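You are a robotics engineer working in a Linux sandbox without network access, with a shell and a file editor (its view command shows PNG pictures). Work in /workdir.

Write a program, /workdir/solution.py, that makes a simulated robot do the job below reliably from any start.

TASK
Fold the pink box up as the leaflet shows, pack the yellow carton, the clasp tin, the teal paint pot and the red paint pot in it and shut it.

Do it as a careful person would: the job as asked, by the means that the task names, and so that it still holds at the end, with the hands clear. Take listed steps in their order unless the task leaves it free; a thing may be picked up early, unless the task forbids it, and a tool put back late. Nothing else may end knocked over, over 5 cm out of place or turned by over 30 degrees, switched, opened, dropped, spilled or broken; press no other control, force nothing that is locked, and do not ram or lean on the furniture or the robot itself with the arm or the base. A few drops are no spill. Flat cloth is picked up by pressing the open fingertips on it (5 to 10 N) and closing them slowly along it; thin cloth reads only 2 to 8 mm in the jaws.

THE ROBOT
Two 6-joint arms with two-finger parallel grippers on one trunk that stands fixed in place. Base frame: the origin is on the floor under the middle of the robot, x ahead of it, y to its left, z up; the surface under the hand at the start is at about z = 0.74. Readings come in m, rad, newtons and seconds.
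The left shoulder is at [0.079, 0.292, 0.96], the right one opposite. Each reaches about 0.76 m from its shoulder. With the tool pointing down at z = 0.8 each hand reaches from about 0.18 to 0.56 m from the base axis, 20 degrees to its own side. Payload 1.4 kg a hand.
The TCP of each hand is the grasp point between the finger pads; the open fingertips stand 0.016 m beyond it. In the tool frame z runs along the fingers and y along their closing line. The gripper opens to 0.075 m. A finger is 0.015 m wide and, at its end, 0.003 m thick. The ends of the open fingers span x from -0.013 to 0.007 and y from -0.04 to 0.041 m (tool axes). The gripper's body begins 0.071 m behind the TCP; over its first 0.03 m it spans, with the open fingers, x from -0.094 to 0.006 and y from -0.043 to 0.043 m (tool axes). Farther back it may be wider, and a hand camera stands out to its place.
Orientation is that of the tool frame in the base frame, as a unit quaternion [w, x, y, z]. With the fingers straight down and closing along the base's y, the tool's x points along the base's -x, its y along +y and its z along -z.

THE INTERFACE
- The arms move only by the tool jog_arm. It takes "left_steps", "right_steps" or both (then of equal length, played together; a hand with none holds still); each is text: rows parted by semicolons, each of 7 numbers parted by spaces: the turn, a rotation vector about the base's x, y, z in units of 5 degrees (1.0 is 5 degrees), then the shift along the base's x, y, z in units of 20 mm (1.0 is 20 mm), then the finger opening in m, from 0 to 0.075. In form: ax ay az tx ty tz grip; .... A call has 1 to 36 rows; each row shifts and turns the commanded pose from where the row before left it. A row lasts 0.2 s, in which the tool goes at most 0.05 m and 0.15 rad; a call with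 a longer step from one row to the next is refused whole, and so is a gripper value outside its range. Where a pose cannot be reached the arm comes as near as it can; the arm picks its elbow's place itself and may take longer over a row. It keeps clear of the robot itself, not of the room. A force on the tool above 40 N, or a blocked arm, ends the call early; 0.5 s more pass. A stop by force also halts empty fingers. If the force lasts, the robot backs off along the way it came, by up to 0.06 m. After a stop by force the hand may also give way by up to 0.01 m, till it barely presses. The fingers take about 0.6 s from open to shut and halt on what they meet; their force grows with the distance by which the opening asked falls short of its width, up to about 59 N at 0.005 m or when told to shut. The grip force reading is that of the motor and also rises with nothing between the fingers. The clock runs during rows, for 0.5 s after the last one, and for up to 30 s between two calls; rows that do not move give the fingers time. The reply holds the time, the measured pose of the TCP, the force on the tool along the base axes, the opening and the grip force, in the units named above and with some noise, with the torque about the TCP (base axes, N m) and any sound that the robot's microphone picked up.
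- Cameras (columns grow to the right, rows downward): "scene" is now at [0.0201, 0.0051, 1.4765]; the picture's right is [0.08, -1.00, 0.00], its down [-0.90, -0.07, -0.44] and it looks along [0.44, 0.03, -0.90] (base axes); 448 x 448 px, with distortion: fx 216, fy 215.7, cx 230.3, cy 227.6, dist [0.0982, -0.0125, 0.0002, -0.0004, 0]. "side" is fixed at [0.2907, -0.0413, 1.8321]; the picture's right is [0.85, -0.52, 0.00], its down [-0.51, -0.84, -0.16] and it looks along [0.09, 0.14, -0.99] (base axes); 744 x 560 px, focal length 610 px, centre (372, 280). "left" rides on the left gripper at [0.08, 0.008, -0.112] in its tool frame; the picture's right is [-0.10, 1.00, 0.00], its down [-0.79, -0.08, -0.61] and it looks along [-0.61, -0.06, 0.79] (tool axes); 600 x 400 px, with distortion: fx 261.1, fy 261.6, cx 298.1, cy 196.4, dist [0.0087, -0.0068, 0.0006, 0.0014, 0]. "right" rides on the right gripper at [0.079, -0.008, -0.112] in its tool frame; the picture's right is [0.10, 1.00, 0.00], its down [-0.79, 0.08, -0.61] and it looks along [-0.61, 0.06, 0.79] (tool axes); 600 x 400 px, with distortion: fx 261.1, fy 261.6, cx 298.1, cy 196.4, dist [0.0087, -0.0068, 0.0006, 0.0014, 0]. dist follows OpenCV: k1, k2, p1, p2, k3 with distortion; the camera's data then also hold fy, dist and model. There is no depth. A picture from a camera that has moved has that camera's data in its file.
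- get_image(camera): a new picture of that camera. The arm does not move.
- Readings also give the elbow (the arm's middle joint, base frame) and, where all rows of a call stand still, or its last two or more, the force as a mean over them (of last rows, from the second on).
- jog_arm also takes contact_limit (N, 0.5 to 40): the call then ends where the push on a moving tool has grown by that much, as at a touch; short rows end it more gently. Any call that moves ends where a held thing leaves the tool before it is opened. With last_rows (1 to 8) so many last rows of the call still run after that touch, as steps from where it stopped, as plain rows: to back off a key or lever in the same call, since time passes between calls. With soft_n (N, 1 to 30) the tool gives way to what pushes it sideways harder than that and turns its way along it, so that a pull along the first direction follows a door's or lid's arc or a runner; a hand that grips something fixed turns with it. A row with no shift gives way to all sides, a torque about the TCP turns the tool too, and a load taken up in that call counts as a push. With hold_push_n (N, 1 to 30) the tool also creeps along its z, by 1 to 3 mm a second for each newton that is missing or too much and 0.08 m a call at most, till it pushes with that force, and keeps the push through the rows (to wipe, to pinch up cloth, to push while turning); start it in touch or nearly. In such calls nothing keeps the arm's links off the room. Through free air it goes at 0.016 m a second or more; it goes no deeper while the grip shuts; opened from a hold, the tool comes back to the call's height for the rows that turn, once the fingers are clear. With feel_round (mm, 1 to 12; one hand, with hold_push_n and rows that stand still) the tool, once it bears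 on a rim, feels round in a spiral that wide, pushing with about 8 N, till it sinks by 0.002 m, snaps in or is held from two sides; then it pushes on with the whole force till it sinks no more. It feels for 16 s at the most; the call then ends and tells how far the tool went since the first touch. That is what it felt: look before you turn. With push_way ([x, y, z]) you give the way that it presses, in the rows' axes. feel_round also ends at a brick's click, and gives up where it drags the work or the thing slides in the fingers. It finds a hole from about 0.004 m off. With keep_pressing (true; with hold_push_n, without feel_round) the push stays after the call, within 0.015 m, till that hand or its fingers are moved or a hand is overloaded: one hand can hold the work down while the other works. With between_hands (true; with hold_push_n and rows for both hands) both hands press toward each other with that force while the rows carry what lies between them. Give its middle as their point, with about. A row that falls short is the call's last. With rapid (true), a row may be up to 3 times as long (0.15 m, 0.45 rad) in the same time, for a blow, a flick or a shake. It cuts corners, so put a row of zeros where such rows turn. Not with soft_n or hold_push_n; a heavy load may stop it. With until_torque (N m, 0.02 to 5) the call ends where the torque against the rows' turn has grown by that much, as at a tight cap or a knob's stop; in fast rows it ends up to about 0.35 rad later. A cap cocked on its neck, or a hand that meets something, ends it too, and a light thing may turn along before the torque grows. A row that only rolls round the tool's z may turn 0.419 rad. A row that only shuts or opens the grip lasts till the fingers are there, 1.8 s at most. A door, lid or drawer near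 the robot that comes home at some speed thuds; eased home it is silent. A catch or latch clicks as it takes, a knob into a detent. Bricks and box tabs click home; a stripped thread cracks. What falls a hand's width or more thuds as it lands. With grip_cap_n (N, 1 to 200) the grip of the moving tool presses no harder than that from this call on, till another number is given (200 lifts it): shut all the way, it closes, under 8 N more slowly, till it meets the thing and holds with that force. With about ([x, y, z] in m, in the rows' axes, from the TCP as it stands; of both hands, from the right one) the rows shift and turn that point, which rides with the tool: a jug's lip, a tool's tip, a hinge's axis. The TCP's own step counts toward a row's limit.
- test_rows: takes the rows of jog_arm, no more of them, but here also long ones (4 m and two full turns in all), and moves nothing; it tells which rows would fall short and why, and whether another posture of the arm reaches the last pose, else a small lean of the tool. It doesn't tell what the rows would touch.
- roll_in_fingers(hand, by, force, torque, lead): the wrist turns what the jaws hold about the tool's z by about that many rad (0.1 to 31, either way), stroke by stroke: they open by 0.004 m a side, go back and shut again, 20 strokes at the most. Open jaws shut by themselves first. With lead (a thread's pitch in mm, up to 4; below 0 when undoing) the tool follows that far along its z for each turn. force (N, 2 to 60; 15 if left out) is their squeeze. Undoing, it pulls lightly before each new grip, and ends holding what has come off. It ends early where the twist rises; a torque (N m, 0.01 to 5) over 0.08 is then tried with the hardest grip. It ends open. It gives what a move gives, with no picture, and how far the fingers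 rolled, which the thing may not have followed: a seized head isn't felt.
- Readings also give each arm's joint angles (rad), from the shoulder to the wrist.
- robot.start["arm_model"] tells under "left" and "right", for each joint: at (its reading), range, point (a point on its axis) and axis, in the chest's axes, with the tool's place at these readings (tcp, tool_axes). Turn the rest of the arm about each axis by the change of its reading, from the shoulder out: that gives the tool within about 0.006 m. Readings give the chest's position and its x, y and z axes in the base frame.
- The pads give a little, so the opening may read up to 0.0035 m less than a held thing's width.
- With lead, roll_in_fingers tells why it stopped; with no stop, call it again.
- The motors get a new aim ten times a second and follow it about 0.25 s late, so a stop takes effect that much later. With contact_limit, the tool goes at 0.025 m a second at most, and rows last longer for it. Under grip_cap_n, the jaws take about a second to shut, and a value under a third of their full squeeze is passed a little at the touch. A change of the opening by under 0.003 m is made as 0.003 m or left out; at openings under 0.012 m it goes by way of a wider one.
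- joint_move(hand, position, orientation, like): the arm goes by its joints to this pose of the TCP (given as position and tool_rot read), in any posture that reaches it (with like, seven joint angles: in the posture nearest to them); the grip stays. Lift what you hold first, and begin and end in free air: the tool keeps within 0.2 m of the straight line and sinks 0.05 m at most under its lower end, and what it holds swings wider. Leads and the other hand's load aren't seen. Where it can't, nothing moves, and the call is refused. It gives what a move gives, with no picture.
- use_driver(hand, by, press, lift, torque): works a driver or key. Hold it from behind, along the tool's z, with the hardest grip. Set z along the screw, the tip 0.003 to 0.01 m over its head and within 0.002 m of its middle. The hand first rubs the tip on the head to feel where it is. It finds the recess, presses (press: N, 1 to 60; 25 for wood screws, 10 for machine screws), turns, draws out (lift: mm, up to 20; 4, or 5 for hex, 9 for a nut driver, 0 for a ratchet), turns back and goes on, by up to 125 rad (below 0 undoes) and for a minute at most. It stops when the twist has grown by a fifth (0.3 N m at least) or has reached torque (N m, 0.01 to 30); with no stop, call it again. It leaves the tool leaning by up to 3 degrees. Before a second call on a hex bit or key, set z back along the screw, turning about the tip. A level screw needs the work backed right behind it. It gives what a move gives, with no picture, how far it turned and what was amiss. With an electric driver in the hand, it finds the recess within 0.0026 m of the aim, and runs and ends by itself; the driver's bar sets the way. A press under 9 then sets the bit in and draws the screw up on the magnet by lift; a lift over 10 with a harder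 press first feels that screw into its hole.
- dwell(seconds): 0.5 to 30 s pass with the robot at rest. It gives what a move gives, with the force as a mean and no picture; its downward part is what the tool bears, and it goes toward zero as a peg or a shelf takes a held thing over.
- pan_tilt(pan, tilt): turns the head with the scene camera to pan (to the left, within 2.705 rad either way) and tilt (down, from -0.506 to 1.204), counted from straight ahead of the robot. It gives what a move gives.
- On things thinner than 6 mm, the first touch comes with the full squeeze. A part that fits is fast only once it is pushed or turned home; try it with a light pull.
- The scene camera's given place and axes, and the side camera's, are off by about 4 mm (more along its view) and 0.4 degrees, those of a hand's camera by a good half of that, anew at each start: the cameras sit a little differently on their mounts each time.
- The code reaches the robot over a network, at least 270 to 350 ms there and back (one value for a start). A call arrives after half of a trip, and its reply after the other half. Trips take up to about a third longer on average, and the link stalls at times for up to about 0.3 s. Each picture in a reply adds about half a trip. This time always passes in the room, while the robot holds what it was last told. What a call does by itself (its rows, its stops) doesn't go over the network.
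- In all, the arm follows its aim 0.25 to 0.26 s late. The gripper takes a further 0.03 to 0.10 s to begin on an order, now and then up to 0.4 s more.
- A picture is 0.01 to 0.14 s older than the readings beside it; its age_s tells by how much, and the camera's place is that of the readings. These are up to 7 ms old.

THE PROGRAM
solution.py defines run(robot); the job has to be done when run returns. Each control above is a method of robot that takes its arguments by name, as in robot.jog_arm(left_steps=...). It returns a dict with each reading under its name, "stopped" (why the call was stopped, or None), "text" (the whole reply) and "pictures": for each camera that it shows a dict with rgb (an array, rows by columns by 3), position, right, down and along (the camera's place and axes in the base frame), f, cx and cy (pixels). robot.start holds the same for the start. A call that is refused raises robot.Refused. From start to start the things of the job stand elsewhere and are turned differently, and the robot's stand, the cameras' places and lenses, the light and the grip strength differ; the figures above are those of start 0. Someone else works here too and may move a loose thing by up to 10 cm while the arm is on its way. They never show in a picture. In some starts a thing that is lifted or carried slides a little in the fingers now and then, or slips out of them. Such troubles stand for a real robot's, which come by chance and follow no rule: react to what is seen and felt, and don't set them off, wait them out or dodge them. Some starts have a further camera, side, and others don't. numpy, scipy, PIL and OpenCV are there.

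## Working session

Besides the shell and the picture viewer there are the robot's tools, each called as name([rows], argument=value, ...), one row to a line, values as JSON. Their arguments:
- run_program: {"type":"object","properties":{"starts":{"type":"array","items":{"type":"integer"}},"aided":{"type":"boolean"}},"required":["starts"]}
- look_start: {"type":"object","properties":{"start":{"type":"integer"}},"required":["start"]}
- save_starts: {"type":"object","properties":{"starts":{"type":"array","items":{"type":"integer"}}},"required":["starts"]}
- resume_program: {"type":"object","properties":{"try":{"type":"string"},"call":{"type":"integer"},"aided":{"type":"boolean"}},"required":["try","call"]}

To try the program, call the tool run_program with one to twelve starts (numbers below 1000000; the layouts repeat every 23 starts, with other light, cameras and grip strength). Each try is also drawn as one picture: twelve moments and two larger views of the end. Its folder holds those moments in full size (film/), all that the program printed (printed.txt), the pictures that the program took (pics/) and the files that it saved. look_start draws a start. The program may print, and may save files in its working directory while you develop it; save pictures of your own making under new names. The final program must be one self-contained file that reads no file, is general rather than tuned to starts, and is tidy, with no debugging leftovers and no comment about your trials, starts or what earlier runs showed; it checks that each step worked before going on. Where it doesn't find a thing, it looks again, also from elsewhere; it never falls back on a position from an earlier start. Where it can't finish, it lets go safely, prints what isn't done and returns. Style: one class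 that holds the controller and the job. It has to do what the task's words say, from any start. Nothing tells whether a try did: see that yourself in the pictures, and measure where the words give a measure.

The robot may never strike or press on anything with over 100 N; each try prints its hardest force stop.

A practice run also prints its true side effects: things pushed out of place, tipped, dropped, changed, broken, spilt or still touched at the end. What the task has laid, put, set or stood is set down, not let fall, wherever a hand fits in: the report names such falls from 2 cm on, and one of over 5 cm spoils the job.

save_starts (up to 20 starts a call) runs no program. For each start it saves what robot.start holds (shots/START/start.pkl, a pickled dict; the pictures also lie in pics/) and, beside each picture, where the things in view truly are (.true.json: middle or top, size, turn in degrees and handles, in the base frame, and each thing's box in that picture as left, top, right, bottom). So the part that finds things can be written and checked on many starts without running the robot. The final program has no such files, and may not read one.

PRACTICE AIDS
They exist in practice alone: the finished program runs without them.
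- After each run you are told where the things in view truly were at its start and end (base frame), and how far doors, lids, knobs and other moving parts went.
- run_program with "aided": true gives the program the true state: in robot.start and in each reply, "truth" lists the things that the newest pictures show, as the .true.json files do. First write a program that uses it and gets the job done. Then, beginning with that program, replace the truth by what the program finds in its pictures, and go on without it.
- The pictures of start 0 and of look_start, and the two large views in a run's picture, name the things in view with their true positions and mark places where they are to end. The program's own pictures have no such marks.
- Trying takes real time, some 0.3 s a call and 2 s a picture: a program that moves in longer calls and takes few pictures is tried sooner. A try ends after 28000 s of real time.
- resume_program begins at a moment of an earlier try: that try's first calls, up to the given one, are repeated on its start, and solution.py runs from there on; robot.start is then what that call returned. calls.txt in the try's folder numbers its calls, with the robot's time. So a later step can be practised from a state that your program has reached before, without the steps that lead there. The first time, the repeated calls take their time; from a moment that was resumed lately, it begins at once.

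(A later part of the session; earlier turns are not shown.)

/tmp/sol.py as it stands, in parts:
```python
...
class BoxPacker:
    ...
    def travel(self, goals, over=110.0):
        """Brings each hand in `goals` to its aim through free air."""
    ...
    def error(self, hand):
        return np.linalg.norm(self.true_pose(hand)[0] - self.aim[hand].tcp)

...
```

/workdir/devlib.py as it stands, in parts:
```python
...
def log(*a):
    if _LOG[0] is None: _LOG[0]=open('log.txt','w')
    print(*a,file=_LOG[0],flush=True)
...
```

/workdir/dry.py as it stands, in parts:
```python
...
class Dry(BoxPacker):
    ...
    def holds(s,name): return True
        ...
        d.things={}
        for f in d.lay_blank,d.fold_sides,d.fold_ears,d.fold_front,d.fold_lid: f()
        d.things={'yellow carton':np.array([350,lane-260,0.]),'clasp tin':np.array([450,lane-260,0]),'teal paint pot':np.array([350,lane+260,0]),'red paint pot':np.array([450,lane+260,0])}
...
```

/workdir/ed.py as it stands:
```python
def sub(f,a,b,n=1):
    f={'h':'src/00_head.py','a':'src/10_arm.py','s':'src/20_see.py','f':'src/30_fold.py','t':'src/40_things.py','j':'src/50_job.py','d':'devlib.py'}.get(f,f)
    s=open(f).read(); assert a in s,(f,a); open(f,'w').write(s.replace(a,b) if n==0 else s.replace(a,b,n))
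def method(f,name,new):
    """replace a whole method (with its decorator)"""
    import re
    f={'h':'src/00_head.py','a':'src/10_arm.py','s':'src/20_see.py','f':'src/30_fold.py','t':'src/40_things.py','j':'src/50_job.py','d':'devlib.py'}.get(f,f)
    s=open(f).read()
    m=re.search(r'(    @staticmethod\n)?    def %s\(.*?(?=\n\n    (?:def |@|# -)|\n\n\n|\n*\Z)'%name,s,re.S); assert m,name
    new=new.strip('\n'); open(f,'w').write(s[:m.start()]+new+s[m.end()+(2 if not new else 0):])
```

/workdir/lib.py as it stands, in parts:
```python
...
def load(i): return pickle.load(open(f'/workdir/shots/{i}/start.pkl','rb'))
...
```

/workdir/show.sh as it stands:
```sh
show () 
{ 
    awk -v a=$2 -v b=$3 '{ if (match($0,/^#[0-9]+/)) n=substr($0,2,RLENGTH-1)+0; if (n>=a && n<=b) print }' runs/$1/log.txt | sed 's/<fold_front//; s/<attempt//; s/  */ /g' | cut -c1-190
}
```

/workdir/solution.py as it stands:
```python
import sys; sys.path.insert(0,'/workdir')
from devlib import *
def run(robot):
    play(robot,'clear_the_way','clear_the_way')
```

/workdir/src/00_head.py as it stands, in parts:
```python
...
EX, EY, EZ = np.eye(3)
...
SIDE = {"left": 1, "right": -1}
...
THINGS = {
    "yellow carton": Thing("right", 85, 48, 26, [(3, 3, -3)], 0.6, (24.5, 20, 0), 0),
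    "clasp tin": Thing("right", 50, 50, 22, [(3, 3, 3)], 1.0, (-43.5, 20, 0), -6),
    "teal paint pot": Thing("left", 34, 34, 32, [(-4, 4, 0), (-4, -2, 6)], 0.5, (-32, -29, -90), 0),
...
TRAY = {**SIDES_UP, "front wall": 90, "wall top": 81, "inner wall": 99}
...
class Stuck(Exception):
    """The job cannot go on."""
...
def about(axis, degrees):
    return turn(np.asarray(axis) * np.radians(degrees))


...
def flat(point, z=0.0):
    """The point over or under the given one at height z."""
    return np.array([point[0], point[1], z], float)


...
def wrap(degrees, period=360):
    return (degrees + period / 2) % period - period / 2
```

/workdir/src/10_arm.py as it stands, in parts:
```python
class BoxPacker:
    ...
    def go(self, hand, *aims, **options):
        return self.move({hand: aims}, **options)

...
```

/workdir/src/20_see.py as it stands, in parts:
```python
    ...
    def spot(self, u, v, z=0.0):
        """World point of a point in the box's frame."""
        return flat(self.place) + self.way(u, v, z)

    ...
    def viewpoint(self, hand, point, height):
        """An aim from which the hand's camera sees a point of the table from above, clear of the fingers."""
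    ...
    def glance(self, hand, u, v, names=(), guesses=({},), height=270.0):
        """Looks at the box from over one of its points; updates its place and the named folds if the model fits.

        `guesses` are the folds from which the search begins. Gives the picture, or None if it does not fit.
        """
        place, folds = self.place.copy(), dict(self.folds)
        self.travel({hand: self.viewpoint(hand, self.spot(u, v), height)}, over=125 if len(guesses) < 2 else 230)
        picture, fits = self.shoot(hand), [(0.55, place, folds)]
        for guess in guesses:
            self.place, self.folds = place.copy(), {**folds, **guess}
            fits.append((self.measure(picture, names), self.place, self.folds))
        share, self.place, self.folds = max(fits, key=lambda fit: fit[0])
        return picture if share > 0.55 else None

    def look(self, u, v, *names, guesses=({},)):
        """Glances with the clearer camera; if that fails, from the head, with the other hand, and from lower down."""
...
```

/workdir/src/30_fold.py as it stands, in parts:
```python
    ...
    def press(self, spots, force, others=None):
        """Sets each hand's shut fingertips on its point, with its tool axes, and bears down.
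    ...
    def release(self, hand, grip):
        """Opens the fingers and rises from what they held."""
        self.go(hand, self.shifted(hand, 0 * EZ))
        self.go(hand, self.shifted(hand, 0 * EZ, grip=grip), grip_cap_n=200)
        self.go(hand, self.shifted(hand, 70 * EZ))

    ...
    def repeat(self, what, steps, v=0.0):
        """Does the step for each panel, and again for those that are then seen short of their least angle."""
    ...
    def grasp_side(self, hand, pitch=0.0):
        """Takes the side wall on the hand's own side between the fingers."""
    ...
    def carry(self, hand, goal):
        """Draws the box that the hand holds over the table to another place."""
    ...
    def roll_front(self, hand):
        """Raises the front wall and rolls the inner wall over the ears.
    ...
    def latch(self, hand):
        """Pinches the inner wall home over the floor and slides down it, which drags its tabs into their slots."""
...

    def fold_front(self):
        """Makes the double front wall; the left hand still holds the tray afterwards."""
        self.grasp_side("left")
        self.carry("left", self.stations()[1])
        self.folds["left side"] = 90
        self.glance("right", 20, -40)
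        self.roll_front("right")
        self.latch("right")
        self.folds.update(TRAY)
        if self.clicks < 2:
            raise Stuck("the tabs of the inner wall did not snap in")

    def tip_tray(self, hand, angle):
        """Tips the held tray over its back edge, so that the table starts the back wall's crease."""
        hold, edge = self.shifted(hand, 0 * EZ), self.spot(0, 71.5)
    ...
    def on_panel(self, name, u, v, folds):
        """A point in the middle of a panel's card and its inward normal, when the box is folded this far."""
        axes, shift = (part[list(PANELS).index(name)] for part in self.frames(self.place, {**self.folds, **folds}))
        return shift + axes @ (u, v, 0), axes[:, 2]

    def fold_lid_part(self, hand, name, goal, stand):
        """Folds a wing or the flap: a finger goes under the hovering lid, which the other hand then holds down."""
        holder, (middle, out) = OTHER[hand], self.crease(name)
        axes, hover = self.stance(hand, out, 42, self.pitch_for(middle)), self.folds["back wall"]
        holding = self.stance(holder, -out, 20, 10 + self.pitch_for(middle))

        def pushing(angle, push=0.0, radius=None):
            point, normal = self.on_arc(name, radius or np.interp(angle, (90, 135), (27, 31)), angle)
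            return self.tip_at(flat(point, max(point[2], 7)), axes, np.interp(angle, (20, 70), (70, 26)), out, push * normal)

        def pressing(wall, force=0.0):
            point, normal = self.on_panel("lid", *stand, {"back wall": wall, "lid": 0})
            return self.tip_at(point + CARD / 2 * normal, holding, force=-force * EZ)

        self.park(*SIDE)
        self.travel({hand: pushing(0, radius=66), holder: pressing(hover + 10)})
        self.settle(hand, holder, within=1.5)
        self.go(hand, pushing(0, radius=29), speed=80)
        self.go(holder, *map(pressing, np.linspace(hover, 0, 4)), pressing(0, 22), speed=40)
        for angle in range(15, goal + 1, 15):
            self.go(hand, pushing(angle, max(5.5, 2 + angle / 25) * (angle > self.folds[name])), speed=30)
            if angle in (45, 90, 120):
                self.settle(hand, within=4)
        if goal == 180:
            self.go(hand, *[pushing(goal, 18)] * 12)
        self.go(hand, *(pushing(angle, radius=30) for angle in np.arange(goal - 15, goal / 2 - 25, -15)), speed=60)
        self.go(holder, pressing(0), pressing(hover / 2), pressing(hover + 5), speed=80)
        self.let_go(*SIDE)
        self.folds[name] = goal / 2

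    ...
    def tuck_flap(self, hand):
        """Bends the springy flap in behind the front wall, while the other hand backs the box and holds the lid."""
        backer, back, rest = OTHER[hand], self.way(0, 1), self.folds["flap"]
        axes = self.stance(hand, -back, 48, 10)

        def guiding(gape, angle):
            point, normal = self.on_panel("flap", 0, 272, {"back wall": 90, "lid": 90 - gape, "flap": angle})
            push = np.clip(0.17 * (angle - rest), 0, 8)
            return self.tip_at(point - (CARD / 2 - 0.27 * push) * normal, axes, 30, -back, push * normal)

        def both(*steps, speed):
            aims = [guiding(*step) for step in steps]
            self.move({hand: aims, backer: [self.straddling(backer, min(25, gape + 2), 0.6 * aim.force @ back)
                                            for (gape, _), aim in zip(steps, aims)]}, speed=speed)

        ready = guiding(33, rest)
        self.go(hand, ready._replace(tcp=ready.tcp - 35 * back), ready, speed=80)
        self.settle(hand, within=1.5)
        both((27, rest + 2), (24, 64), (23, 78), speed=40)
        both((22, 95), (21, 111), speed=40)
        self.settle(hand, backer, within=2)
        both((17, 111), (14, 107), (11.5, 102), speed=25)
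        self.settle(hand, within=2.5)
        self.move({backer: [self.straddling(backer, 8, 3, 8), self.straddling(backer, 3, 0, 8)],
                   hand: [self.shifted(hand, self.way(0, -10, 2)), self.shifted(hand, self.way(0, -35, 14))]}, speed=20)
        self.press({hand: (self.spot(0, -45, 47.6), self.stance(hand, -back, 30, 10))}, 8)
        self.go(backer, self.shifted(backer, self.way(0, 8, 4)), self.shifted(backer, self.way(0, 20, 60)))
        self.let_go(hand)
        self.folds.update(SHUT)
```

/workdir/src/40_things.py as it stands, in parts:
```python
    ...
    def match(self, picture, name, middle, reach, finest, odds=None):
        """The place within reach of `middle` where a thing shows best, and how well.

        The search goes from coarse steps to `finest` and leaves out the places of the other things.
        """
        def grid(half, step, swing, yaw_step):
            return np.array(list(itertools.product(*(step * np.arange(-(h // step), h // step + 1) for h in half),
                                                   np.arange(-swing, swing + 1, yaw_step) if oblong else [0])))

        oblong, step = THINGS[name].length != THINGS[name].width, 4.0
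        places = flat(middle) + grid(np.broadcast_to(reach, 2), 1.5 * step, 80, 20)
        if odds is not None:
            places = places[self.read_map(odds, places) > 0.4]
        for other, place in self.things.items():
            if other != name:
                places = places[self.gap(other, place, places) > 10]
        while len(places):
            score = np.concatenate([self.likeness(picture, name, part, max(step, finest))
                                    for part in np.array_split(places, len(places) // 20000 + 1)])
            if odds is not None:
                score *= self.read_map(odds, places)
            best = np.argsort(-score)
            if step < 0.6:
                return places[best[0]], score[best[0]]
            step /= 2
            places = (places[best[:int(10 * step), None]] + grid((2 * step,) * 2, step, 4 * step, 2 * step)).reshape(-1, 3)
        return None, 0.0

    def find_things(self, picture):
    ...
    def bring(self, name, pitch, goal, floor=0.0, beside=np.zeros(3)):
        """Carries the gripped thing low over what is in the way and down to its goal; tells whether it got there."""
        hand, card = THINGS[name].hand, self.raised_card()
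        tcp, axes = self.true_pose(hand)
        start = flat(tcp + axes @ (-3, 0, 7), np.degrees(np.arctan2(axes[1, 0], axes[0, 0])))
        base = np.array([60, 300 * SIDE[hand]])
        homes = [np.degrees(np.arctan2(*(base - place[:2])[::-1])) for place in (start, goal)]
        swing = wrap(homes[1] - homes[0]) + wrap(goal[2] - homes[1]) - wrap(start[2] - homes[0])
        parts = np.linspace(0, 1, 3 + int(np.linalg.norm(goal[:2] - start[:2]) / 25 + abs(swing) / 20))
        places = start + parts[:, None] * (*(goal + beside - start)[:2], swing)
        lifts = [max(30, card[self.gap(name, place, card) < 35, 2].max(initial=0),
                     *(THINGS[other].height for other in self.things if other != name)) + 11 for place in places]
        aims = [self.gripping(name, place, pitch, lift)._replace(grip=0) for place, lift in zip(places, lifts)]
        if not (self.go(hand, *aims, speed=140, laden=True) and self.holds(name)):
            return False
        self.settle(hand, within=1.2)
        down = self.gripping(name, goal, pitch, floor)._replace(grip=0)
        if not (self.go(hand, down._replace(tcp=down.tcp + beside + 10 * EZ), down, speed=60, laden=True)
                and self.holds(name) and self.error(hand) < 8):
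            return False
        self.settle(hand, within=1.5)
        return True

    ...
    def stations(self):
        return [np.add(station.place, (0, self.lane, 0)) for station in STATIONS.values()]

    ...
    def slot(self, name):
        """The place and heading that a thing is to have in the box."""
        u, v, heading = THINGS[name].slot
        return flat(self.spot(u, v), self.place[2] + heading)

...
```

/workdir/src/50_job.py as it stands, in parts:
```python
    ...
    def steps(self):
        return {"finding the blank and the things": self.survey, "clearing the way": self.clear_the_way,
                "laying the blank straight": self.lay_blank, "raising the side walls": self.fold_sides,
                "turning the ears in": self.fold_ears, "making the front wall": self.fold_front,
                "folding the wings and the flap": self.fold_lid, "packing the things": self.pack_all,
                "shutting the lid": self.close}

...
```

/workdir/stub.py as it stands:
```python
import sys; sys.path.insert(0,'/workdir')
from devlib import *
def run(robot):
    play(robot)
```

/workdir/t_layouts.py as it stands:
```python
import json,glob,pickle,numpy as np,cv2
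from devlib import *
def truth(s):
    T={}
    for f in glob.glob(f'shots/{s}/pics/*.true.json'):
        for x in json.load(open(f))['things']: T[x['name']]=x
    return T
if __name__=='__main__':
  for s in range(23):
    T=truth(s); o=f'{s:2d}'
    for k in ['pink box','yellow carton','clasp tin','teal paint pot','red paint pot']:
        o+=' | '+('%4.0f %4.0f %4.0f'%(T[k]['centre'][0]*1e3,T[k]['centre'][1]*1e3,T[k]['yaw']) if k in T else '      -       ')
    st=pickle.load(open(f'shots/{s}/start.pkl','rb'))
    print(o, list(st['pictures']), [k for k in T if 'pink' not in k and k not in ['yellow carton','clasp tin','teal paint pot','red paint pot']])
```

```bash
cd /workdir && . ./show.sh; show 060_start47 416 440 | sed 's/<close//g; s/<tuck_flap//' | cut -c1-200; show 060_start47 370 378; echo; show 060_start56 405 435 | sed 's/<close//g; s/<tuck_flap//' | cut -c1-200
```

```text
#416 t820 travel<park<swing_lid r tip [142.2 388.1 266.8] err [-0.7 0.4 1.9] F [-1 -1 2] w0 | 406 102 1 y180 t0
#417 t823 travel<press<swing_lid l tip [ 0.4 -66.3 54.9] err [ 0.4 -0.2 -3. ] F [1 0 3] w0 r tip [ -1. 292.4 12.8] err [-0.9 0.7 2.9] F [-1 -1 2] w0 | 406 102 1 y180 t0
#418 t824 settle<press<swing_lid l tip [ 0. -65.8 55.8] err [ 0. 0.3 -2.1] F [ 0 1 -2] w0 r tip [ -0.1 292. 10. ] err [-0.1 0.4 -0. ] F [3 0 1] w0 | 406 102 1 y180 t0
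#419 t825 settle<press<swing_lid l tip [ -0.1 -66.2 58.1] err [-0.1 -0.2 0.1] F [-1 1 -1] w0 | 406 102 1 y180 t0
#420 t827 press<swing_lid l tip [ -1. -69. 44.] err [-0.9 -2.8 -3.7] F [-1 0 7] w0 | 406 102 1 y180 t0
#421 t834 swing_lid r tip [-1.3 8.3 79.6] err [-1.3 -5.1 1.2] F [5 4 3] w0 BW=90 LID=66 | 406 102 1 y180 t0
#422 t836 swing_lid r tip [ 1.3 44.3 51.1] err [ 1.2 2.6 -2.7] F [ 0 -1 3] w75 LBE=90 RBE=90 LID=68 | 406 102 1 y180 t0
#423 t837 settle<swing_lid r tip [ 1.3 44. 51.5] err [ 1.2 2.3 -2.3] F [-2 -2 2] w75 | 406 102 1 y180 t0
#424 t838 settle<swing_lid r tip [ 1.4 43.1 51.9] err [ 1.4 1.5 -1.9] F [-4 -3 0] w75 | 406 102 1 y180 t0
#425 t839 settle<swing_lid r tip [ 1.6 42.8 52.9] err [ 1.6 1.2 -0.9] F [5 5 1] w75 | 406 102 1 y180 t0
#426 t842 swing_lid l tip [ 0.7 -115.2 89. ] err [0.7 0.8 1. ] F [ 0 1 -3] w0 | 406 102 1 y180 t0
#427 t844 tuck_flap l tip [ 0.9 -51.1 124.1] err [0.9 0. 0.9] F [-4 -2 -2] w30 | 406 103 1 y180 t0
#428 t846 both l tip [ 1.9 -53.1 93.2] err [1.9 0.9 1.5] F [-2 -3 2] w30 r tip [ 0.1 38.9 56.6] err [ 0. -2.5 2.6] F [-2 0 0] w75 FL=71 | 407 107 1 y180 t0
#429 t847 both l tip [ 1.3 -38.4 87. ] err [1.2 3.6 3.5] F [-4 -5 1] w30 r tip [ 0.2 39.5 54.3] err [ 0.2 -1.3 1.3] F [4 8 3] w75 BW=85 LID=73 FL=115 | 407 107 1 y180 t0
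#430 t848 settle l tip [ 1.1 -38.9 86.4] err [1. 3. 2.9] F [-2 -5 1] w30 | 407 107 1 y180 t0
#431 t849 settle l tip [ 1.3 -40. 85.5] err [1.1 1.9 2. ] F [ 4 -2 2] w30 FL=113 | 407 107 1 y180 t0
#432 t850 settle l tip [ 0.9 -41.1 84.5] err [0.8 0.9 1.1] F [-2 -3 1] w30 FL=110 | 407 107 1 y180 t0
#433 t852 both l tip [ -0.2 -46.6 64.6] err [-0.2 1.3 2.3] F [ 2 -2 4] w30 r tip [-0.1 34.4 52.3] err [-0.1 -3.3 4.4] F [4 9 5] w75 BW=89 | 407 107 1 y180 t0
#434 t853 settle l tip [ -0.2 -46.7 64.4] err [-0.2 1.2 2.1] F [ 5 -2 4] w30 | 407 107 1 y180 t0
#435 t856 tuck_flap r tip [-1.5 24.7 53.1] err [ -1.6 -10.2 11.3] F [ 1 7 19] w75 l tip [ 0.4 -88.2 69.9] err [ 0.4 -4.8 -5.9] F [ 1 2 -2] w30 BW=91 FL=97 | 409 119 1 y-180 t0
#436 t858 travel<press l tip [ -3.1 -31.8 68. ] err [-3. 12.2 9.7] F [ 4 -2 14] w0 | 409 119 1 y-180 t0
 >> #437 stopped in row 3 (left hand): the force on the tool passed its limit at 43 N (the readings are from after the stop); the commanded pose is now the measured one
#438 t861 move r tip [-1.2 22.7 51.5] err [ -1.4 -12. 9.7] F [ 1 5 22] w75 FL=65 | 409 123 1 y-180 t0
#438 t861 travel<press STOP l tip [ 1.9 -53.5 76. ] err [-0.6 -1.7 -1. ] F [5 0 1] w0 | 409 123 1 y-180 t0
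 TROUBLE #438 Stuck('an arm was stopped on its way') ['attempt', 'close', 'tuck_flap', 'press', 'travel']
#439 t862 release<withdraw l tip [ 1.9 -53.6 76. ] err [ 0. -0.1 -0. ] F [3 0 2] w0 | 409 123 1 y-180 t0
#440 t863 release<withdraw l tip [ 1.4 -46.8 80.8] err [-0.5 6.1 4.5] F [0 1 2] w20 | 409 123 1 y-180 t0
#370 t734 settle<bring<put r tip [-47.5 19.2 12.1] err [-2.8 -0.8 3.4] F [-3 -4 8] w49 | 406 102 1 y180 t0
#371 t735 settle<bring<put r tip [-47.3 19.4 11.3] err [-2.7 -0.6 2.7] F [ 5 5 10] w49 | 406 102 1 y180 t0
#372 t736 settle<bring<put r tip [-46.8 19.1 11.1] err [-2.3 -0.9 2.5] F [-3 -3 13] w49 | 406 102 1 y180 t0
#373 t737 release<put<pack r tip [-46.7 19.2 10.9] err [-2.2 -0.8 2.3] F [-2 -2 13] w49 | 406 102 1 y180 t0
 >> #374 right hand out of reach, approached as far as the arm can: row 1 (row 1: the arm can't take that pose from this posture; short by 0.0 m and 0.052 rad)
#374 t739 release<put<pack STOP r tip [-49.1 19.6 13.3] err [-4.4 -0.5 4.6] F [-1 0 2] w59 | 406 102 1 y180 t0
#375 t740 release<put<pack r tip [-37.8 21.9 68.4] err [ 6.8 1.9 -10.3] F [-1 1 -2] w59 | 406 102 1 y180 t0
#376 t743 travel<glance<look r tip [103.9 -8.9 173.8] err [ 3.4 -0.8 -3.2] F [-2 -6 0] w0 | 406 102 1 y180 t0
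#377 t744 travel<glance<look r tip [101.3 -6.4 179.5] err [0.1 1.6 2.7] F [ 5 9 -3] w0 | 406 102 1 y180 t0
 LOOK #378 share 0.88 [ 402.1 106.8 -180.5] err [ -3.9 4.8 -360.5] 

#405 t778 travel<park<swing_lid r tip [147.8 382.2 265.3] err [-1. 0.7 0.2] F [-2 0 2] w0 | 398 105 1 y-180 t0
#406 t782 travel<press<swing_lid l tip [ -1.3 -67.2 59.4] err [-1.3 -1.2 1.5] F [-1 0 2] w0 r tip [ -1.6 293. 8.7] err [-1.6 1.3 -1.2] F [-1 -1 2] w0 | 398 105 1 y-180 t0
#407 t784 travel<press<swing_lid l tip [ 1.6 -65.5 56.5] err [ 1.6 0.4 -1.6] F [1 0 2] w0 r tip [ -2.4 292.7 10.9] err [-2.4 1. 0.9] F [1 0 3] w0 | 398 105 1 y-180 t0
#408 t785 settle<press<swing_lid l tip [ 0.9 -64.9 56.7] err [ 0.9 1.1 -1.4] F [-2 -1 -2] w0 r tip [ -0.2 291.2 9. ] err [-0.2 -0.4 -1. ] F [-2 1 1] w0 | 398 105 1 y-180 t0
#409 t786 settle<press<swing_lid l tip [ -1. -66.5 58.3] err [-1. -0.5 0.3] F [-2 1 -2] w0 | 398 105 1 y-180 t0
#410 t788 press<swing_lid l tip [ -1.2 -69.6 43.5] err [-1.1 -3.3 -4.1] F [-4 0 6] w0 | 398 105 1 y-180 t0
#411 t795 swing_lid r tip [-0.4 10.2 80.3] err [-0.3 -3.2 1.9] F [5 4 2] w0 BW=90 LID=63 | 398 105 1 y-180 t0
#412 t797 swing_lid r tip [ 2. 46.1 49.7] err [ 2. 4.3 -4.1] F [0 1 3] w75 LBE=90 RBE=90 LID=67 | 398 105 1 y-180 t0
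#413 t798 settle<swing_lid r tip [ 2.5 45. 49.9] err [ 2.5 3.3 -3.9] F [4 3 2] w75 | 398 105 1 y-180 t0
#414 t799 settle<swing_lid r tip [ 1.4 42.9 52.5] err [ 1.3 1.2 -1.3] F [3 2 1] w75 | 398 105 1 y-180 t0
#415 t800 settle<swing_lid r tip [ 0.9 43.2 52.5] err [ 0.8 1.6 -1.3] F [0 2 4] w75 | 398 105 1 y-180 t0
#416 t802 swing_lid l tip [ 0.4 -116.1 87.7] err [ 0.3 -0.1 -0.2] F [ 0 1 -2] w0 LID=65 | 398 106 1 y-180 t0
#417 t805 tuck_flap l tip [ -0.1 -50. 125.3] err [-0.2 1.3 2.3] F [2 0 0] w30 | 398 107 1 y-180 t0
#418 t806 settle l tip [ -0.7 -51.4 124.4] err [-0.7 -0.2 1.4] F [0 0 1] w30 | 398 107 1 y-180 t0
#419 t806 settle l tip [ -0.6 -52.4 122.5] err [-0.5 -1.2 -0.6] F [0 1 2] w30 | 398 107 1 y-180 t0
#420 t809 both l tip [ 1. -55.3 89.9] err [ 0.9 -1.2 -1.7] F [ 1 -4 3] w30 r tip [-0.9 39.3 55. ] err [-1. -2.1 1. ] F [4 5 2] w75 BW=89 LID=72 FL=70 | 399 110 1 y-180 t0
#421 t810 both l tip [ 0.8 -39.8 83.3] err [ 0.7 2.3 -0.1] F [ 5 -3 3] w30 r tip [-0.7 40.6 53. ] err [-0.7 -0.2 0.1] F [4 8 2] w75 BW=85 FL=116 | 399 109 1 y-180 t0
#422 t811 settle l tip [ 0.3 -40.9 83.7] err [0.3 1.1 0.4] F [ 2 -3 0] w30 | 399 109 1 y-180 t0
#423 t813 both l tip [ 0.9 -45.9 64.8] err [0.9 2. 2.5] F [ 4 -2 3] w30 r tip [-1.3 33.6 50.7] err [-1.2 -4.1 2.8] F [3 8 2] w75 BW=89 LID=75 FL=119 | 400 110 1 y-180 t0
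#424 t814 settle l tip [ 0.7 -46. 64.6] err [0.6 1.9 2.3] F [ 3 -2 2] w30 | 400 110 1 y-180 t0
#425 t815 settle l tip [ 0.3 -47.6 62.4] err [0.3 0.4 0.2] F [-4 -3 -1] w30 FL=115 | 400 110 1 y-180 t0
#426 t818 tuck_flap r tip [-2.3 33.3 39.4] err [-2.1 -2.3 -2.3] F [3 4 3] w75 l tip [ -0.6 -89.7 71.3] err [-0.6 -6.3 -4.4] F [ 0 1 -1] w30 LID=88 FL=92 | 400 111 1 y-180 t0
#427 t820 travel<press l tip [ -1.8 -44.3 59.4] err [-1.7 0.6 1.7] F [ 1 -1 2] w0 | 400 111 1 y-180 t0
#428 t821 settle<press l tip [ 0.9 -44.4 57.2] err [ 0.8 0.6 -0.4] F [ 1 -1 0] w0 | 400 111 1 y-180 t0
#429 t822 press l tip [ 3.5 -49.1 40.7] err [ 3.4 -3.7 -6.7] F [-2 1 5] w0 LID=92 FL=89 | 399 111 1 y-179 t0
#430 t824 tuck_flap r tip [ -1.7 48.5 103.5] err [-1.5 -6.9 1.7] F [-3 -2 -3] w75 | 399 111 1 y-180 t0
#431 t826 let_go l tip [ 1.3 -45.3 103.5] err [ 1.2 -0.2 -4. ] F [ 0 0 -4] w0 BW=87 | 399 111 1 y-180 t0
#432 t828 travel<park<look l tip [ 145.2 -177.2 263.1] err [ 0.7 1.2 -1.9] F [ 2 1 -2] w0 | 399 111 1 y-180 t0
#433 t831 travel<glance<look r tip [ 98.6 -7. 176.4] err [-1.2 0.8 -1. ] F [0 1 0] w0 | 399 111 1 y-180 t0
 LOOK #434 share 0.84 [ 404.5 111. -179.6] err [ 5.5 -0. 0.4] BW 83/87 LID 93/92
 LOOK #434 share 0.84 [ 404.5 111.1 -179.6] err [5.5 0.1 0.4] BW 83/87 LID 93/92
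 note showing {'yellow carton': np.float64(0.3099517464637756), 'clasp tin': np.float64(0.47356005509694415), 'teal paint pot': np.float64(0.20881999532381693), 'red paint pot': np.float64(0
== MARK close call 435 t834 RS=89 RFE=90 RBE=89 FW=90 WT=80 IW=99 BW=87 LID=92 RW=99 FL=87 | 399 111 1 y-180 t0
```

```bash
cd /workdir && cat > inbox.py <<'EOF'
from devlib import *
import re
for r in sorted(sum((glob.glob('runs/%s*'%a) for a in sys.argv[1:]),[])):
    l=[x for x in open(r+'/log.txt') if 'MARK pack_all' in x]
    if not l: continue
    call=int(re.search(r'call (\d+)',l[0])[1])
    f=[f for f in sorted(glob.glob(r+'/shot_*.pkl')) if int(f[-7:-4])<call][-1]; T=pickle.load(open(f,'rb'))['T']
    b=T['pink box']; R=about(EZ,b['yaw'])
    print(r[5:],*['%s %s %3.0f t%s'%(k[:4],((np.array(T[k]['centre'])-b['centre'])*1e3@R)[:2]-THINGS[k].slot[:2],wrap(T[k]['yaw']-b['yaw'],180) if 'carton' in k else 0,T[k]['tilt']) for k in THINGS])
EOF
python inbox.py 058 060; . ./show.sh;  show 060_start47 358 372
```

```text
058_start47 yell [-5.5 -1. ]  -1 t0 clas [-7.5 -0. ]   0 t0 teal [-4. -0.]   0 t0 red  [-155. -191.]   0 t0
058_start49 yell [-2.5 -0. ]   0 t0 clas [-3.5 -0. ]   0 t0 teal [-1. -2.]   0 t0 red  [ -14. -237.]   0 t0
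058_start52 yell [-1.9  0.4]   0 t0 clas [-3.9  0.2]   0 t0 teal [-0.5 -0.6]   0 t0 red  [  74.4 -108.2]   0 t0
058_start53 yell [ 0.5 -1. ]   1 t0 clas [-3.5 -2. ]   0 t0 teal [-2. -3.]   0 t0 red  [-151. -196.]   0 t0
058_start54 yell [-0.5 -0. ]   0 t0 clas [-2.5  1. ]   0 t0 teal [ 2. -2.]   0 t0 red  [ -68. -159.]   0 t0
058_start55 yell [-0.2 -1.4]   0 t0 clas [-6.1  1.9]   0 t0 teal [ 0.4 -3.5]   0 t0 red  [ 43.8 -95.3]   0 t0
058_start57 yell [-2.5 -4. ]   1 t0 clas [-8.5 -2. ]   0 t0 teal [-1. -3.]   0 t0 red  [ -61. -175.]   0 t0
058_start58 yell [-1.8 -2.6]   0 t0 clas [-1.8 -1.8]   0 t0 teal [-0.5 -2.6]   0 t0 red  [ -20.4 -176.8]   0 t0
058_start59 yell [-0.5 -2. ]   1 t0 clas [-3.5 -2. ]   0 t0 teal [-0.  0.]   0 t0 red  [ -51. -175.]   0 t0
060_start47 yell [-5.5 -2. ]  -1 t0 clas [-10.5  -0. ]   0 t0 teal [-4. -0.]   0 t0 red  [-4. -5.]   0 t0
060_start50 yell [ 0.5 -2. ]   1 t0 clas [-1.5 -1. ]   0 t0 teal [ 3. -1.]   0 t0 red  [ 1. -2.]   0 t0
060_start51 yell [-0.5 -1. ]   0 t0 clas [-2.5 -2. ]   0 t0 teal [-3. -4.]   0 t0 red  [-3. -2.]   0 t0
060_start56 yell [-2.5 -3. ]   0 t0 clas [-2.5 -1. ]   0 t0 teal [-2. -3.]   0 t0 red  [-3. -2.]   0 t0
060_start57 yell [-2.2 -3.4]   0 t0 clas [-3.2 -2.2]   0 t0 teal [-0.5 -1.4]   0 t0 red  [-3.5 -1.5]   0 t0
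060_start61 yell [-3.5 -2. ]   0 t0 clas [-7.5 -0. ]   0 t0 teal [-6. -2.]   0 t0 red  [-3. -3.]   0 t0
060_start62 yell [-2.5 -2. ]   0 t0 clas [-7.5  0. ]   0 t0 teal [-2. -2.]   0 t0 red  [-2.  1.]   0 t0
060_start63 yell [-6.5 -3. ]   0 t0 clas [-7.5 -1. ]   0 t0 teal [-3. -2.]   0 t0 red  [-1. -2.]   0 t0
060_start65 yell [-0.2 -1.4]   0 t0 clas [ 0.8 -0.3]   0 t0 teal [ 0.5 -0.5]   0 t0 red  [-1.5 -1.5]   0 t0
#358 t711 release<put<put_aside r tip [-139.6 329.5 78. ] err [-0.8 0.4 1.1] F [-1 0 -4] w59 | 406 102 1 y180 t0
#359 t715 travel<glance<look r tip [103.6 -7.9 176. ] err [ 2.4 -0.1 -0.7] F [ 4 9 -3] w0 | 406 102 1 y180 t0
 LOOK #360 share 0.88 [ 401.5 107.2 -180.4] err [ -4.5 5.2 -360.4] 
#361 t719 travel<take<pack r tip [-134.7 329.7 67. ] err [ 0.7 -0.4 0.9] F [-2 0 1] w72 | 406 102 1 y180 t0
 note seen clasp tin [ 531.5 -225. 0. ] 0.7 2.69 T [ 540. -225. 92.]
#363 t721 travel<take<pack r tip [-132.3 330.6 51.4] err [ 0.7 -0.5 0.3] F [0 0 2] w72 | 406 102 1 y180 t0
 note seen clasp tin [ 531.5 -225.5 0. ] 0.69 0.5 T [ 540. -225. 92.]
#365 t723 take<pack<pack_all r tip [-132.4 330.8 6.2] err [ 0.6 -0.8 0.1] F [0 0 3] w72 | 406 102 1 y180 t0
#366 t726 take<pack<pack_all r tip [-132.3 330.5 5.7] err [ 0.7 -1.1 -0.4] F [1 0 2] w49 | 406 102 1 y180 t0
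#367 t730 bring<put<pack r tip [-47.9 18.9 63.9] err [ 2.5 -1.1 0.1] F [7 9 0] w49 | 406 102 1 y180 t0
#368 t731 settle<bring<put r tip [-51.5 19.7 63.5] err [-1.1 -0.3 -0.3] F [7 7 0] w48 | 406 102 1 y180 t0
#369 t733 bring<put<pack r tip [-48.3 19.4 13. ] err [-3.7 -0.6 4.3] F [-5 -5 7] w49 | 406 102 1 y180 t0
#370 t734 settle<bring<put r tip [-47.5 19.2 12.1] err [-2.8 -0.8 3.4] F [-3 -4 8] w49 | 406 102 1 y180 t0
#371 t735 settle<bring<put r tip [-47.3 19.4 11.3] err [-2.7 -0.6 2.7] F [ 5 5 10] w49 | 406 102 1 y180 t0
#372 t736 settle<bring<put r tip [-46.8 19.1 11.1] err [-2.3 -0.9 2.5] F [-3 -3 13] w49 | 406 102 1 y180 t0
```

```bash
cd /workdir && python - <<'EOF'
from ed import *
method('f','fold_front','''
    def fold_front(self):
        """Makes the double front wall, whose two tabs are heard to snap in."""
        self.grasp_side("left")
        self.carry("left", self.stations()[1])
        self.folds["left side"] = 90
        self.glance("right", 20, -40)
        self.roll_front("right")
        self.latch("right")
        self.release("left", 44)
        if self.clicks < 2:
            raise Stuck("the tabs of the inner wall did not snap in")
        self.folds.update(TRAY)
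''')
method('f','fold_lid','''
    def fold_wings(self):
        """Starts the back wall, so that the lid hovers, and folds the lid's wings upright."""
        self.grasp_side("left")
        self.tip_tray("left", 48)
        self.carry("left", self.stations()[2])
        self.release("left", 44)
        self.look(0, 40, "back wall")
        for hand, side in SIDE.items():
            self.repeat("a wing", {hand + " wing": (82, partial(self.fold_lid_part, hand, hand + " wing", 180, -12 * side))}, 110)

    def fold_flap(self):
        """Turns the box sideways and folds the lid's flap half way, where it stays springy."""
        self.grasp_side("left", 20)
        self.carry("left", self.stations()[3])
        self.release("left", 44)
        self.look(0, 100, "back wall")
        self.repeat("the flap", {"flap": (35, partial(self.fold_lid_part, "right", "flap", 105, 0))}, 190)
''')
sub('f','def fold_lid_part(self, hand, name, goal, stand):','def fold_lid_part(self, hand, name, goal, held_at):')
sub('f','self.on_panel("lid", *stand, {','self.on_panel("lid", held_at, 185, {')
sub('j','''"folding the wings and the flap": self.fold_lid, "packing the things": self.pack_all,
                "shutting the lid": self.close}''','''"folding the wings": self.fold_wings, "folding the flap": self.fold_flap,
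                "packing the things": self.pack_all, "shutting the lid": self.close}''')
sub('h','(24.5, 20, 0)','(27, 20, 0)'); sub('h','(-43.5, 20, 0)','(-41, 20, 0)')
sub('t','''        if not (self.go(hand, down._replace(tcp=down.tcp + beside + 10 * EZ), down, speed=60, laden=True)
                and self.holds(name) and self.error(hand) < 8):
''','''        aims = [down._replace(tcp=down.tcp + shift) for shift in (beside + 14 * EZ, 7 * EZ, 0)]
        if not (self.go(hand, *aims, speed=60, laden=True) and self.holds(name) and self.error(hand) < 8):
''')
sub('f','''        self.press({hand: (self.spot(0, -45, 47.6)''','''        if self.error(backer) > 11:
            raise Stuck("something keeps the lid from coming down")
        self.press({hand: (self.spot(0, -45, 47.6)''')
sub('s','''        self.travel({hand: self.viewpoint(hand, self.spot(u, v), height)}, over=125 if len(guesses) < 2 else 230)
''','''        with suppress(Stuck):
            self.travel({hand: self.viewpoint(hand, self.spot(u, v), height)}, over=125 if len(guesses) < 2 else 230)
''')
sub('dry.py','d.fold_lid','d.fold_wings,d.fold_flap')
EOF
grep -h "^#[0-9]* t[0-9]* tuck_flap r tip.* l tip" runs/05[89]*/log.txt runs/060*/log.txt | sed 's/<close.*r tip/ r/; s/l tip.*w30//' | cut -c1-140; python dry.py | cut -c1-150; cp stub.py solution.py
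```

```text
lane -35Traceback (most recent call last):
  File "/workdir/dry.py", line 50, in <module>
    d.pack_all(); d.close(); d.report(); print(d.dur,d.ev)
    ~~~~~~~~~~^^
  File "box.py", line 1571, in pack_all
    self.pack(name)
    ~~~~~~~~~^^^^^^
  File "box.py", line 1539, in pack
    pitch = self.take(name, PACKING_PITCHES)
  File "box.py", line 1394, in take
    self.match(picture, name, expected, 80, 1.3, 1.0 * self.table), key=lambda found: found[1])
                                                 ~~~~^~~~~~~~~~~~
TypeError: unsupported operand type(s) for *: 'float' and 'NoneType'
```

```bash
cd /workdir && python - <<'EOF'
from ed import *
sub('t','1.0 * self.table','self.table')
EOF
grep -H " t[0-9]* tuck_flap.* r tip.* l tip" runs/05[89]*/log.txt runs/060*/log.txt | sed 's/<close.*r tip/ r/; s/l tip.*w30//; s/runs.//; s/.log.txt//' | cut -c1-150; python dry.py | cut -c1-150
```

```text
058_start47:#667 t1290 tuck_flap r [ 2.7 37.2 36. ] err [ 2.7  1.2 -5.6] F [-1  4 11] w75  LID=96 LW=96 RW=96 FL=-69 | 406 104 1 y180 t0
058_start47:#698 t1352 tuck_flap r [-3.2 -6.7 78.8] err [0. 0. 0.] F [-2 -3  4] w74  LID=89 LW=136 FL=-52 | 404 78 1 y166 t0
058_start49:#390 t775 tuck_flap r [ 0.2 37.8 40.2] err [ 0.1  1.9 -1.3] F [2 3 4] w75  LID=91 FL=89 | 398 103 1 y-180 t0
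058_start52:#462 t892 tuck_flap r [ 0.5 37.1 39.5] err [ 0.4  1.2 -2. ] F [2 2 2] w75  BW=87 LID=91 FL=88 | 394 29 1 y179 t0
058_start53:#465 t889 tuck_flap r [-0.  37.7 41.3] err [ 0.1  1.8 -0.3] F [4 4 3] w75  LID=90 FL=89 | 412 107 1 y-180 t0
058_start54:#394 t776 tuck_flap r [-0.6 36.  40.5] err [-0.5  0.2 -1.2] F [2 3 3] w75  LID=90 FL=90 | 405 35 1 y-179 t0
058_start55:#469 t926 tuck_flap r [-1. 35. 40.] err [-0.9 -0.7 -1.6] F [3 3 3] w75  LID=90 FL=89 | 407 31 1 y-179 t0
058_start57:#427 t822 tuck_flap r [ 3.7 30.7 35.4] err [ 3.6 -5.  -6.2] F [1 3 6] w75  LID=94 LW=96 RW=97 FL=-56 | 401 33 1 y-180 t0
058_start58:#409 t817 tuck_flap r [-0.1 38.3 38.1] err [-0.   2.4 -3.5] F [3 3 3] w75  BW=87 LID=93 FL=86 | 409 60 1 y179 t0
058_start59:#426 t831 tuck_flap r [-1.6 36.5 39.2] err [-1.6  0.6 -2.4] F [0 0 4] w75  LID=91 FL=89 | 409 58 1 y-180 t0
060_start47:#435 t856 tuck_flap r [-1.5 24.7 53.1] err [ -1.6 -10.2  11.3] F [ 1  7 19] w75  BW=91 FL=97 | 409 119 1 y-180 t0
060_start47:#468 t922 tuck_flap r [-1.3 36.6 38.2] err [-1.2  0.9 -3.4] F [3 4 4] w75  LID=94 LW=97 FL=86 | 407 126 1 y-179 t0
060_start50:#653 t1316 tuck_flap r [ 4.1 35.  41.6] err [ 3.8 -0.6 -0. ] F [2 4 6] w75  FL=27 | 398 37 1 y179 t0
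060_start51:#475 t901 tuck_flap r [-0.  37.5 40. ] err [-0.1  1.6 -1.6] F [3 4 3] w75  BW=88 LID=92 FL=87 | 408 109 1 y-180 t0
060_start56:#426 t818 tuck_flap r [-2.3 33.3 39.4] err [-2.1 -2.3 -2.3] F [3 4 3] w75  LID=88 FL=92 | 400 111 1 y-180 t0
060_start57:#470 t902 tuck_flap r [ 0.4 32.4 40.2] err [ 0.4 -3.1 -1.5] F [3 3 2] w75  BW=87 LID=90 FL=89 | 404 38 1 y-179 t0
060_start61:#409 t793 tuck_flap r [-0.  37.  40.6] err [-0.1  1.2 -1. ] F [0 1 3] w75  LID=91 FL=88 | 400 105 1 y180 t0
060_start62:#484 t918 tuck_flap r [-0.4 36.5 40.7] err [-0.4  0.7 -1. ] F [4 4 3] w75  LID=91 FL=88 | 398 64 1 y-180 t0
060_start63:#439 t862 tuck_flap r [ 2.2 37.1 40.6] err [ 2.1  1.4 -1. ] F [2 1 4] w75  LID=92 FL=88 | 405 34 1 y-180 t0
060_start65:#663 t1276 tuck_flap r [ 1.1 37.9 40.3] err [ 1.2  2.  -1.3] F [3 3 3] w75  LID=91 FL=88 | 405 27 1 y180 t0
lane -35
     ('glance<look', 'right') slack -0.16 [0.78, 0.97, 0.41, 1.69, 1.63, 0.78] trunk 212
     ('fold_ear<repeat', 'right') slack 0.32 [0.54, 0.16, 2.74, -0.17, 1.43, 1.26] trunk 24
     ('fold_ear<repeat', 'left') slack 0.29 [0.49, 0.95, 1.08, 1.05, 1.45, 0.5] trunk 24
     ('roll_front<fold_front', 'right') slack 0.00 [0.29, -0.12, 2.74, 0.18, 1.1, -2.05] trunk 32
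864.4000000000008 ['seek', 'yell p32 [ 350 -295 -180]>[ 373    5 -180]', 'clas p24 [ 450 -295  120]>[ 441    5 -180]', 'teal p24 [350 225 165]>[ 432  
lane 0
     ('glance<look', 'right') slack -0.11 [0.89, 0.97, 0.41, 1.65, 1.71, 0.88] trunk 212
     ('fold_ear<repeat', 'right') slack 0.36 [0.43, 0.88, 1.21, 1.0, 1.44, 0.43] trunk 24
     ('fold_ear<repeat', 'left') slack 0.36 [0.43, 0.88, 1.21, 1.0, 1.44, 0.43] trunk 24
870.0000000000008 ['seek', 'yell p32 [ 350 -260 -180]>[ 373   40 -180]', 'clas p24 [ 450 -260  120]>[ 441   40 -180]', 'teal p24 [350 260 165]>[ 432  
lane 40
     ('glance<look', 'right') slack -0.08 [1.0, 0.97, 0.41, 1.62, 1.79, 0.98] trunk 207
     ('fold_ear<repeat', 'right') slack 0.28 [0.5, 0.96, 1.05, 1.06, 1.45, 0.51] trunk 24
     ('fold_ear<repeat', 'left') slack 0.31 [0.52, 0.16, 2.75, -0.17, 1.42, 1.25] trunk 24
881.6000000000007 ['seek', 'yell p32 [ 350 -220 -180]>[ 373   80 -180]', 'clas p24 [ 450 -220 -105]>[ 441   80 -180]', 'teal p24 [ 350  300 -180]>[ 43
```

```bash
cd /workdir && python - <<'EOF'
from ed import *
sub('f','self.error(backer) > 11','self.error(backer) > 8')
sub('t','        return None, 0.0\n','        return flat(middle), 0.0\n')
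EOF
cp stub.py solution.py
```

```text
(no output)
```

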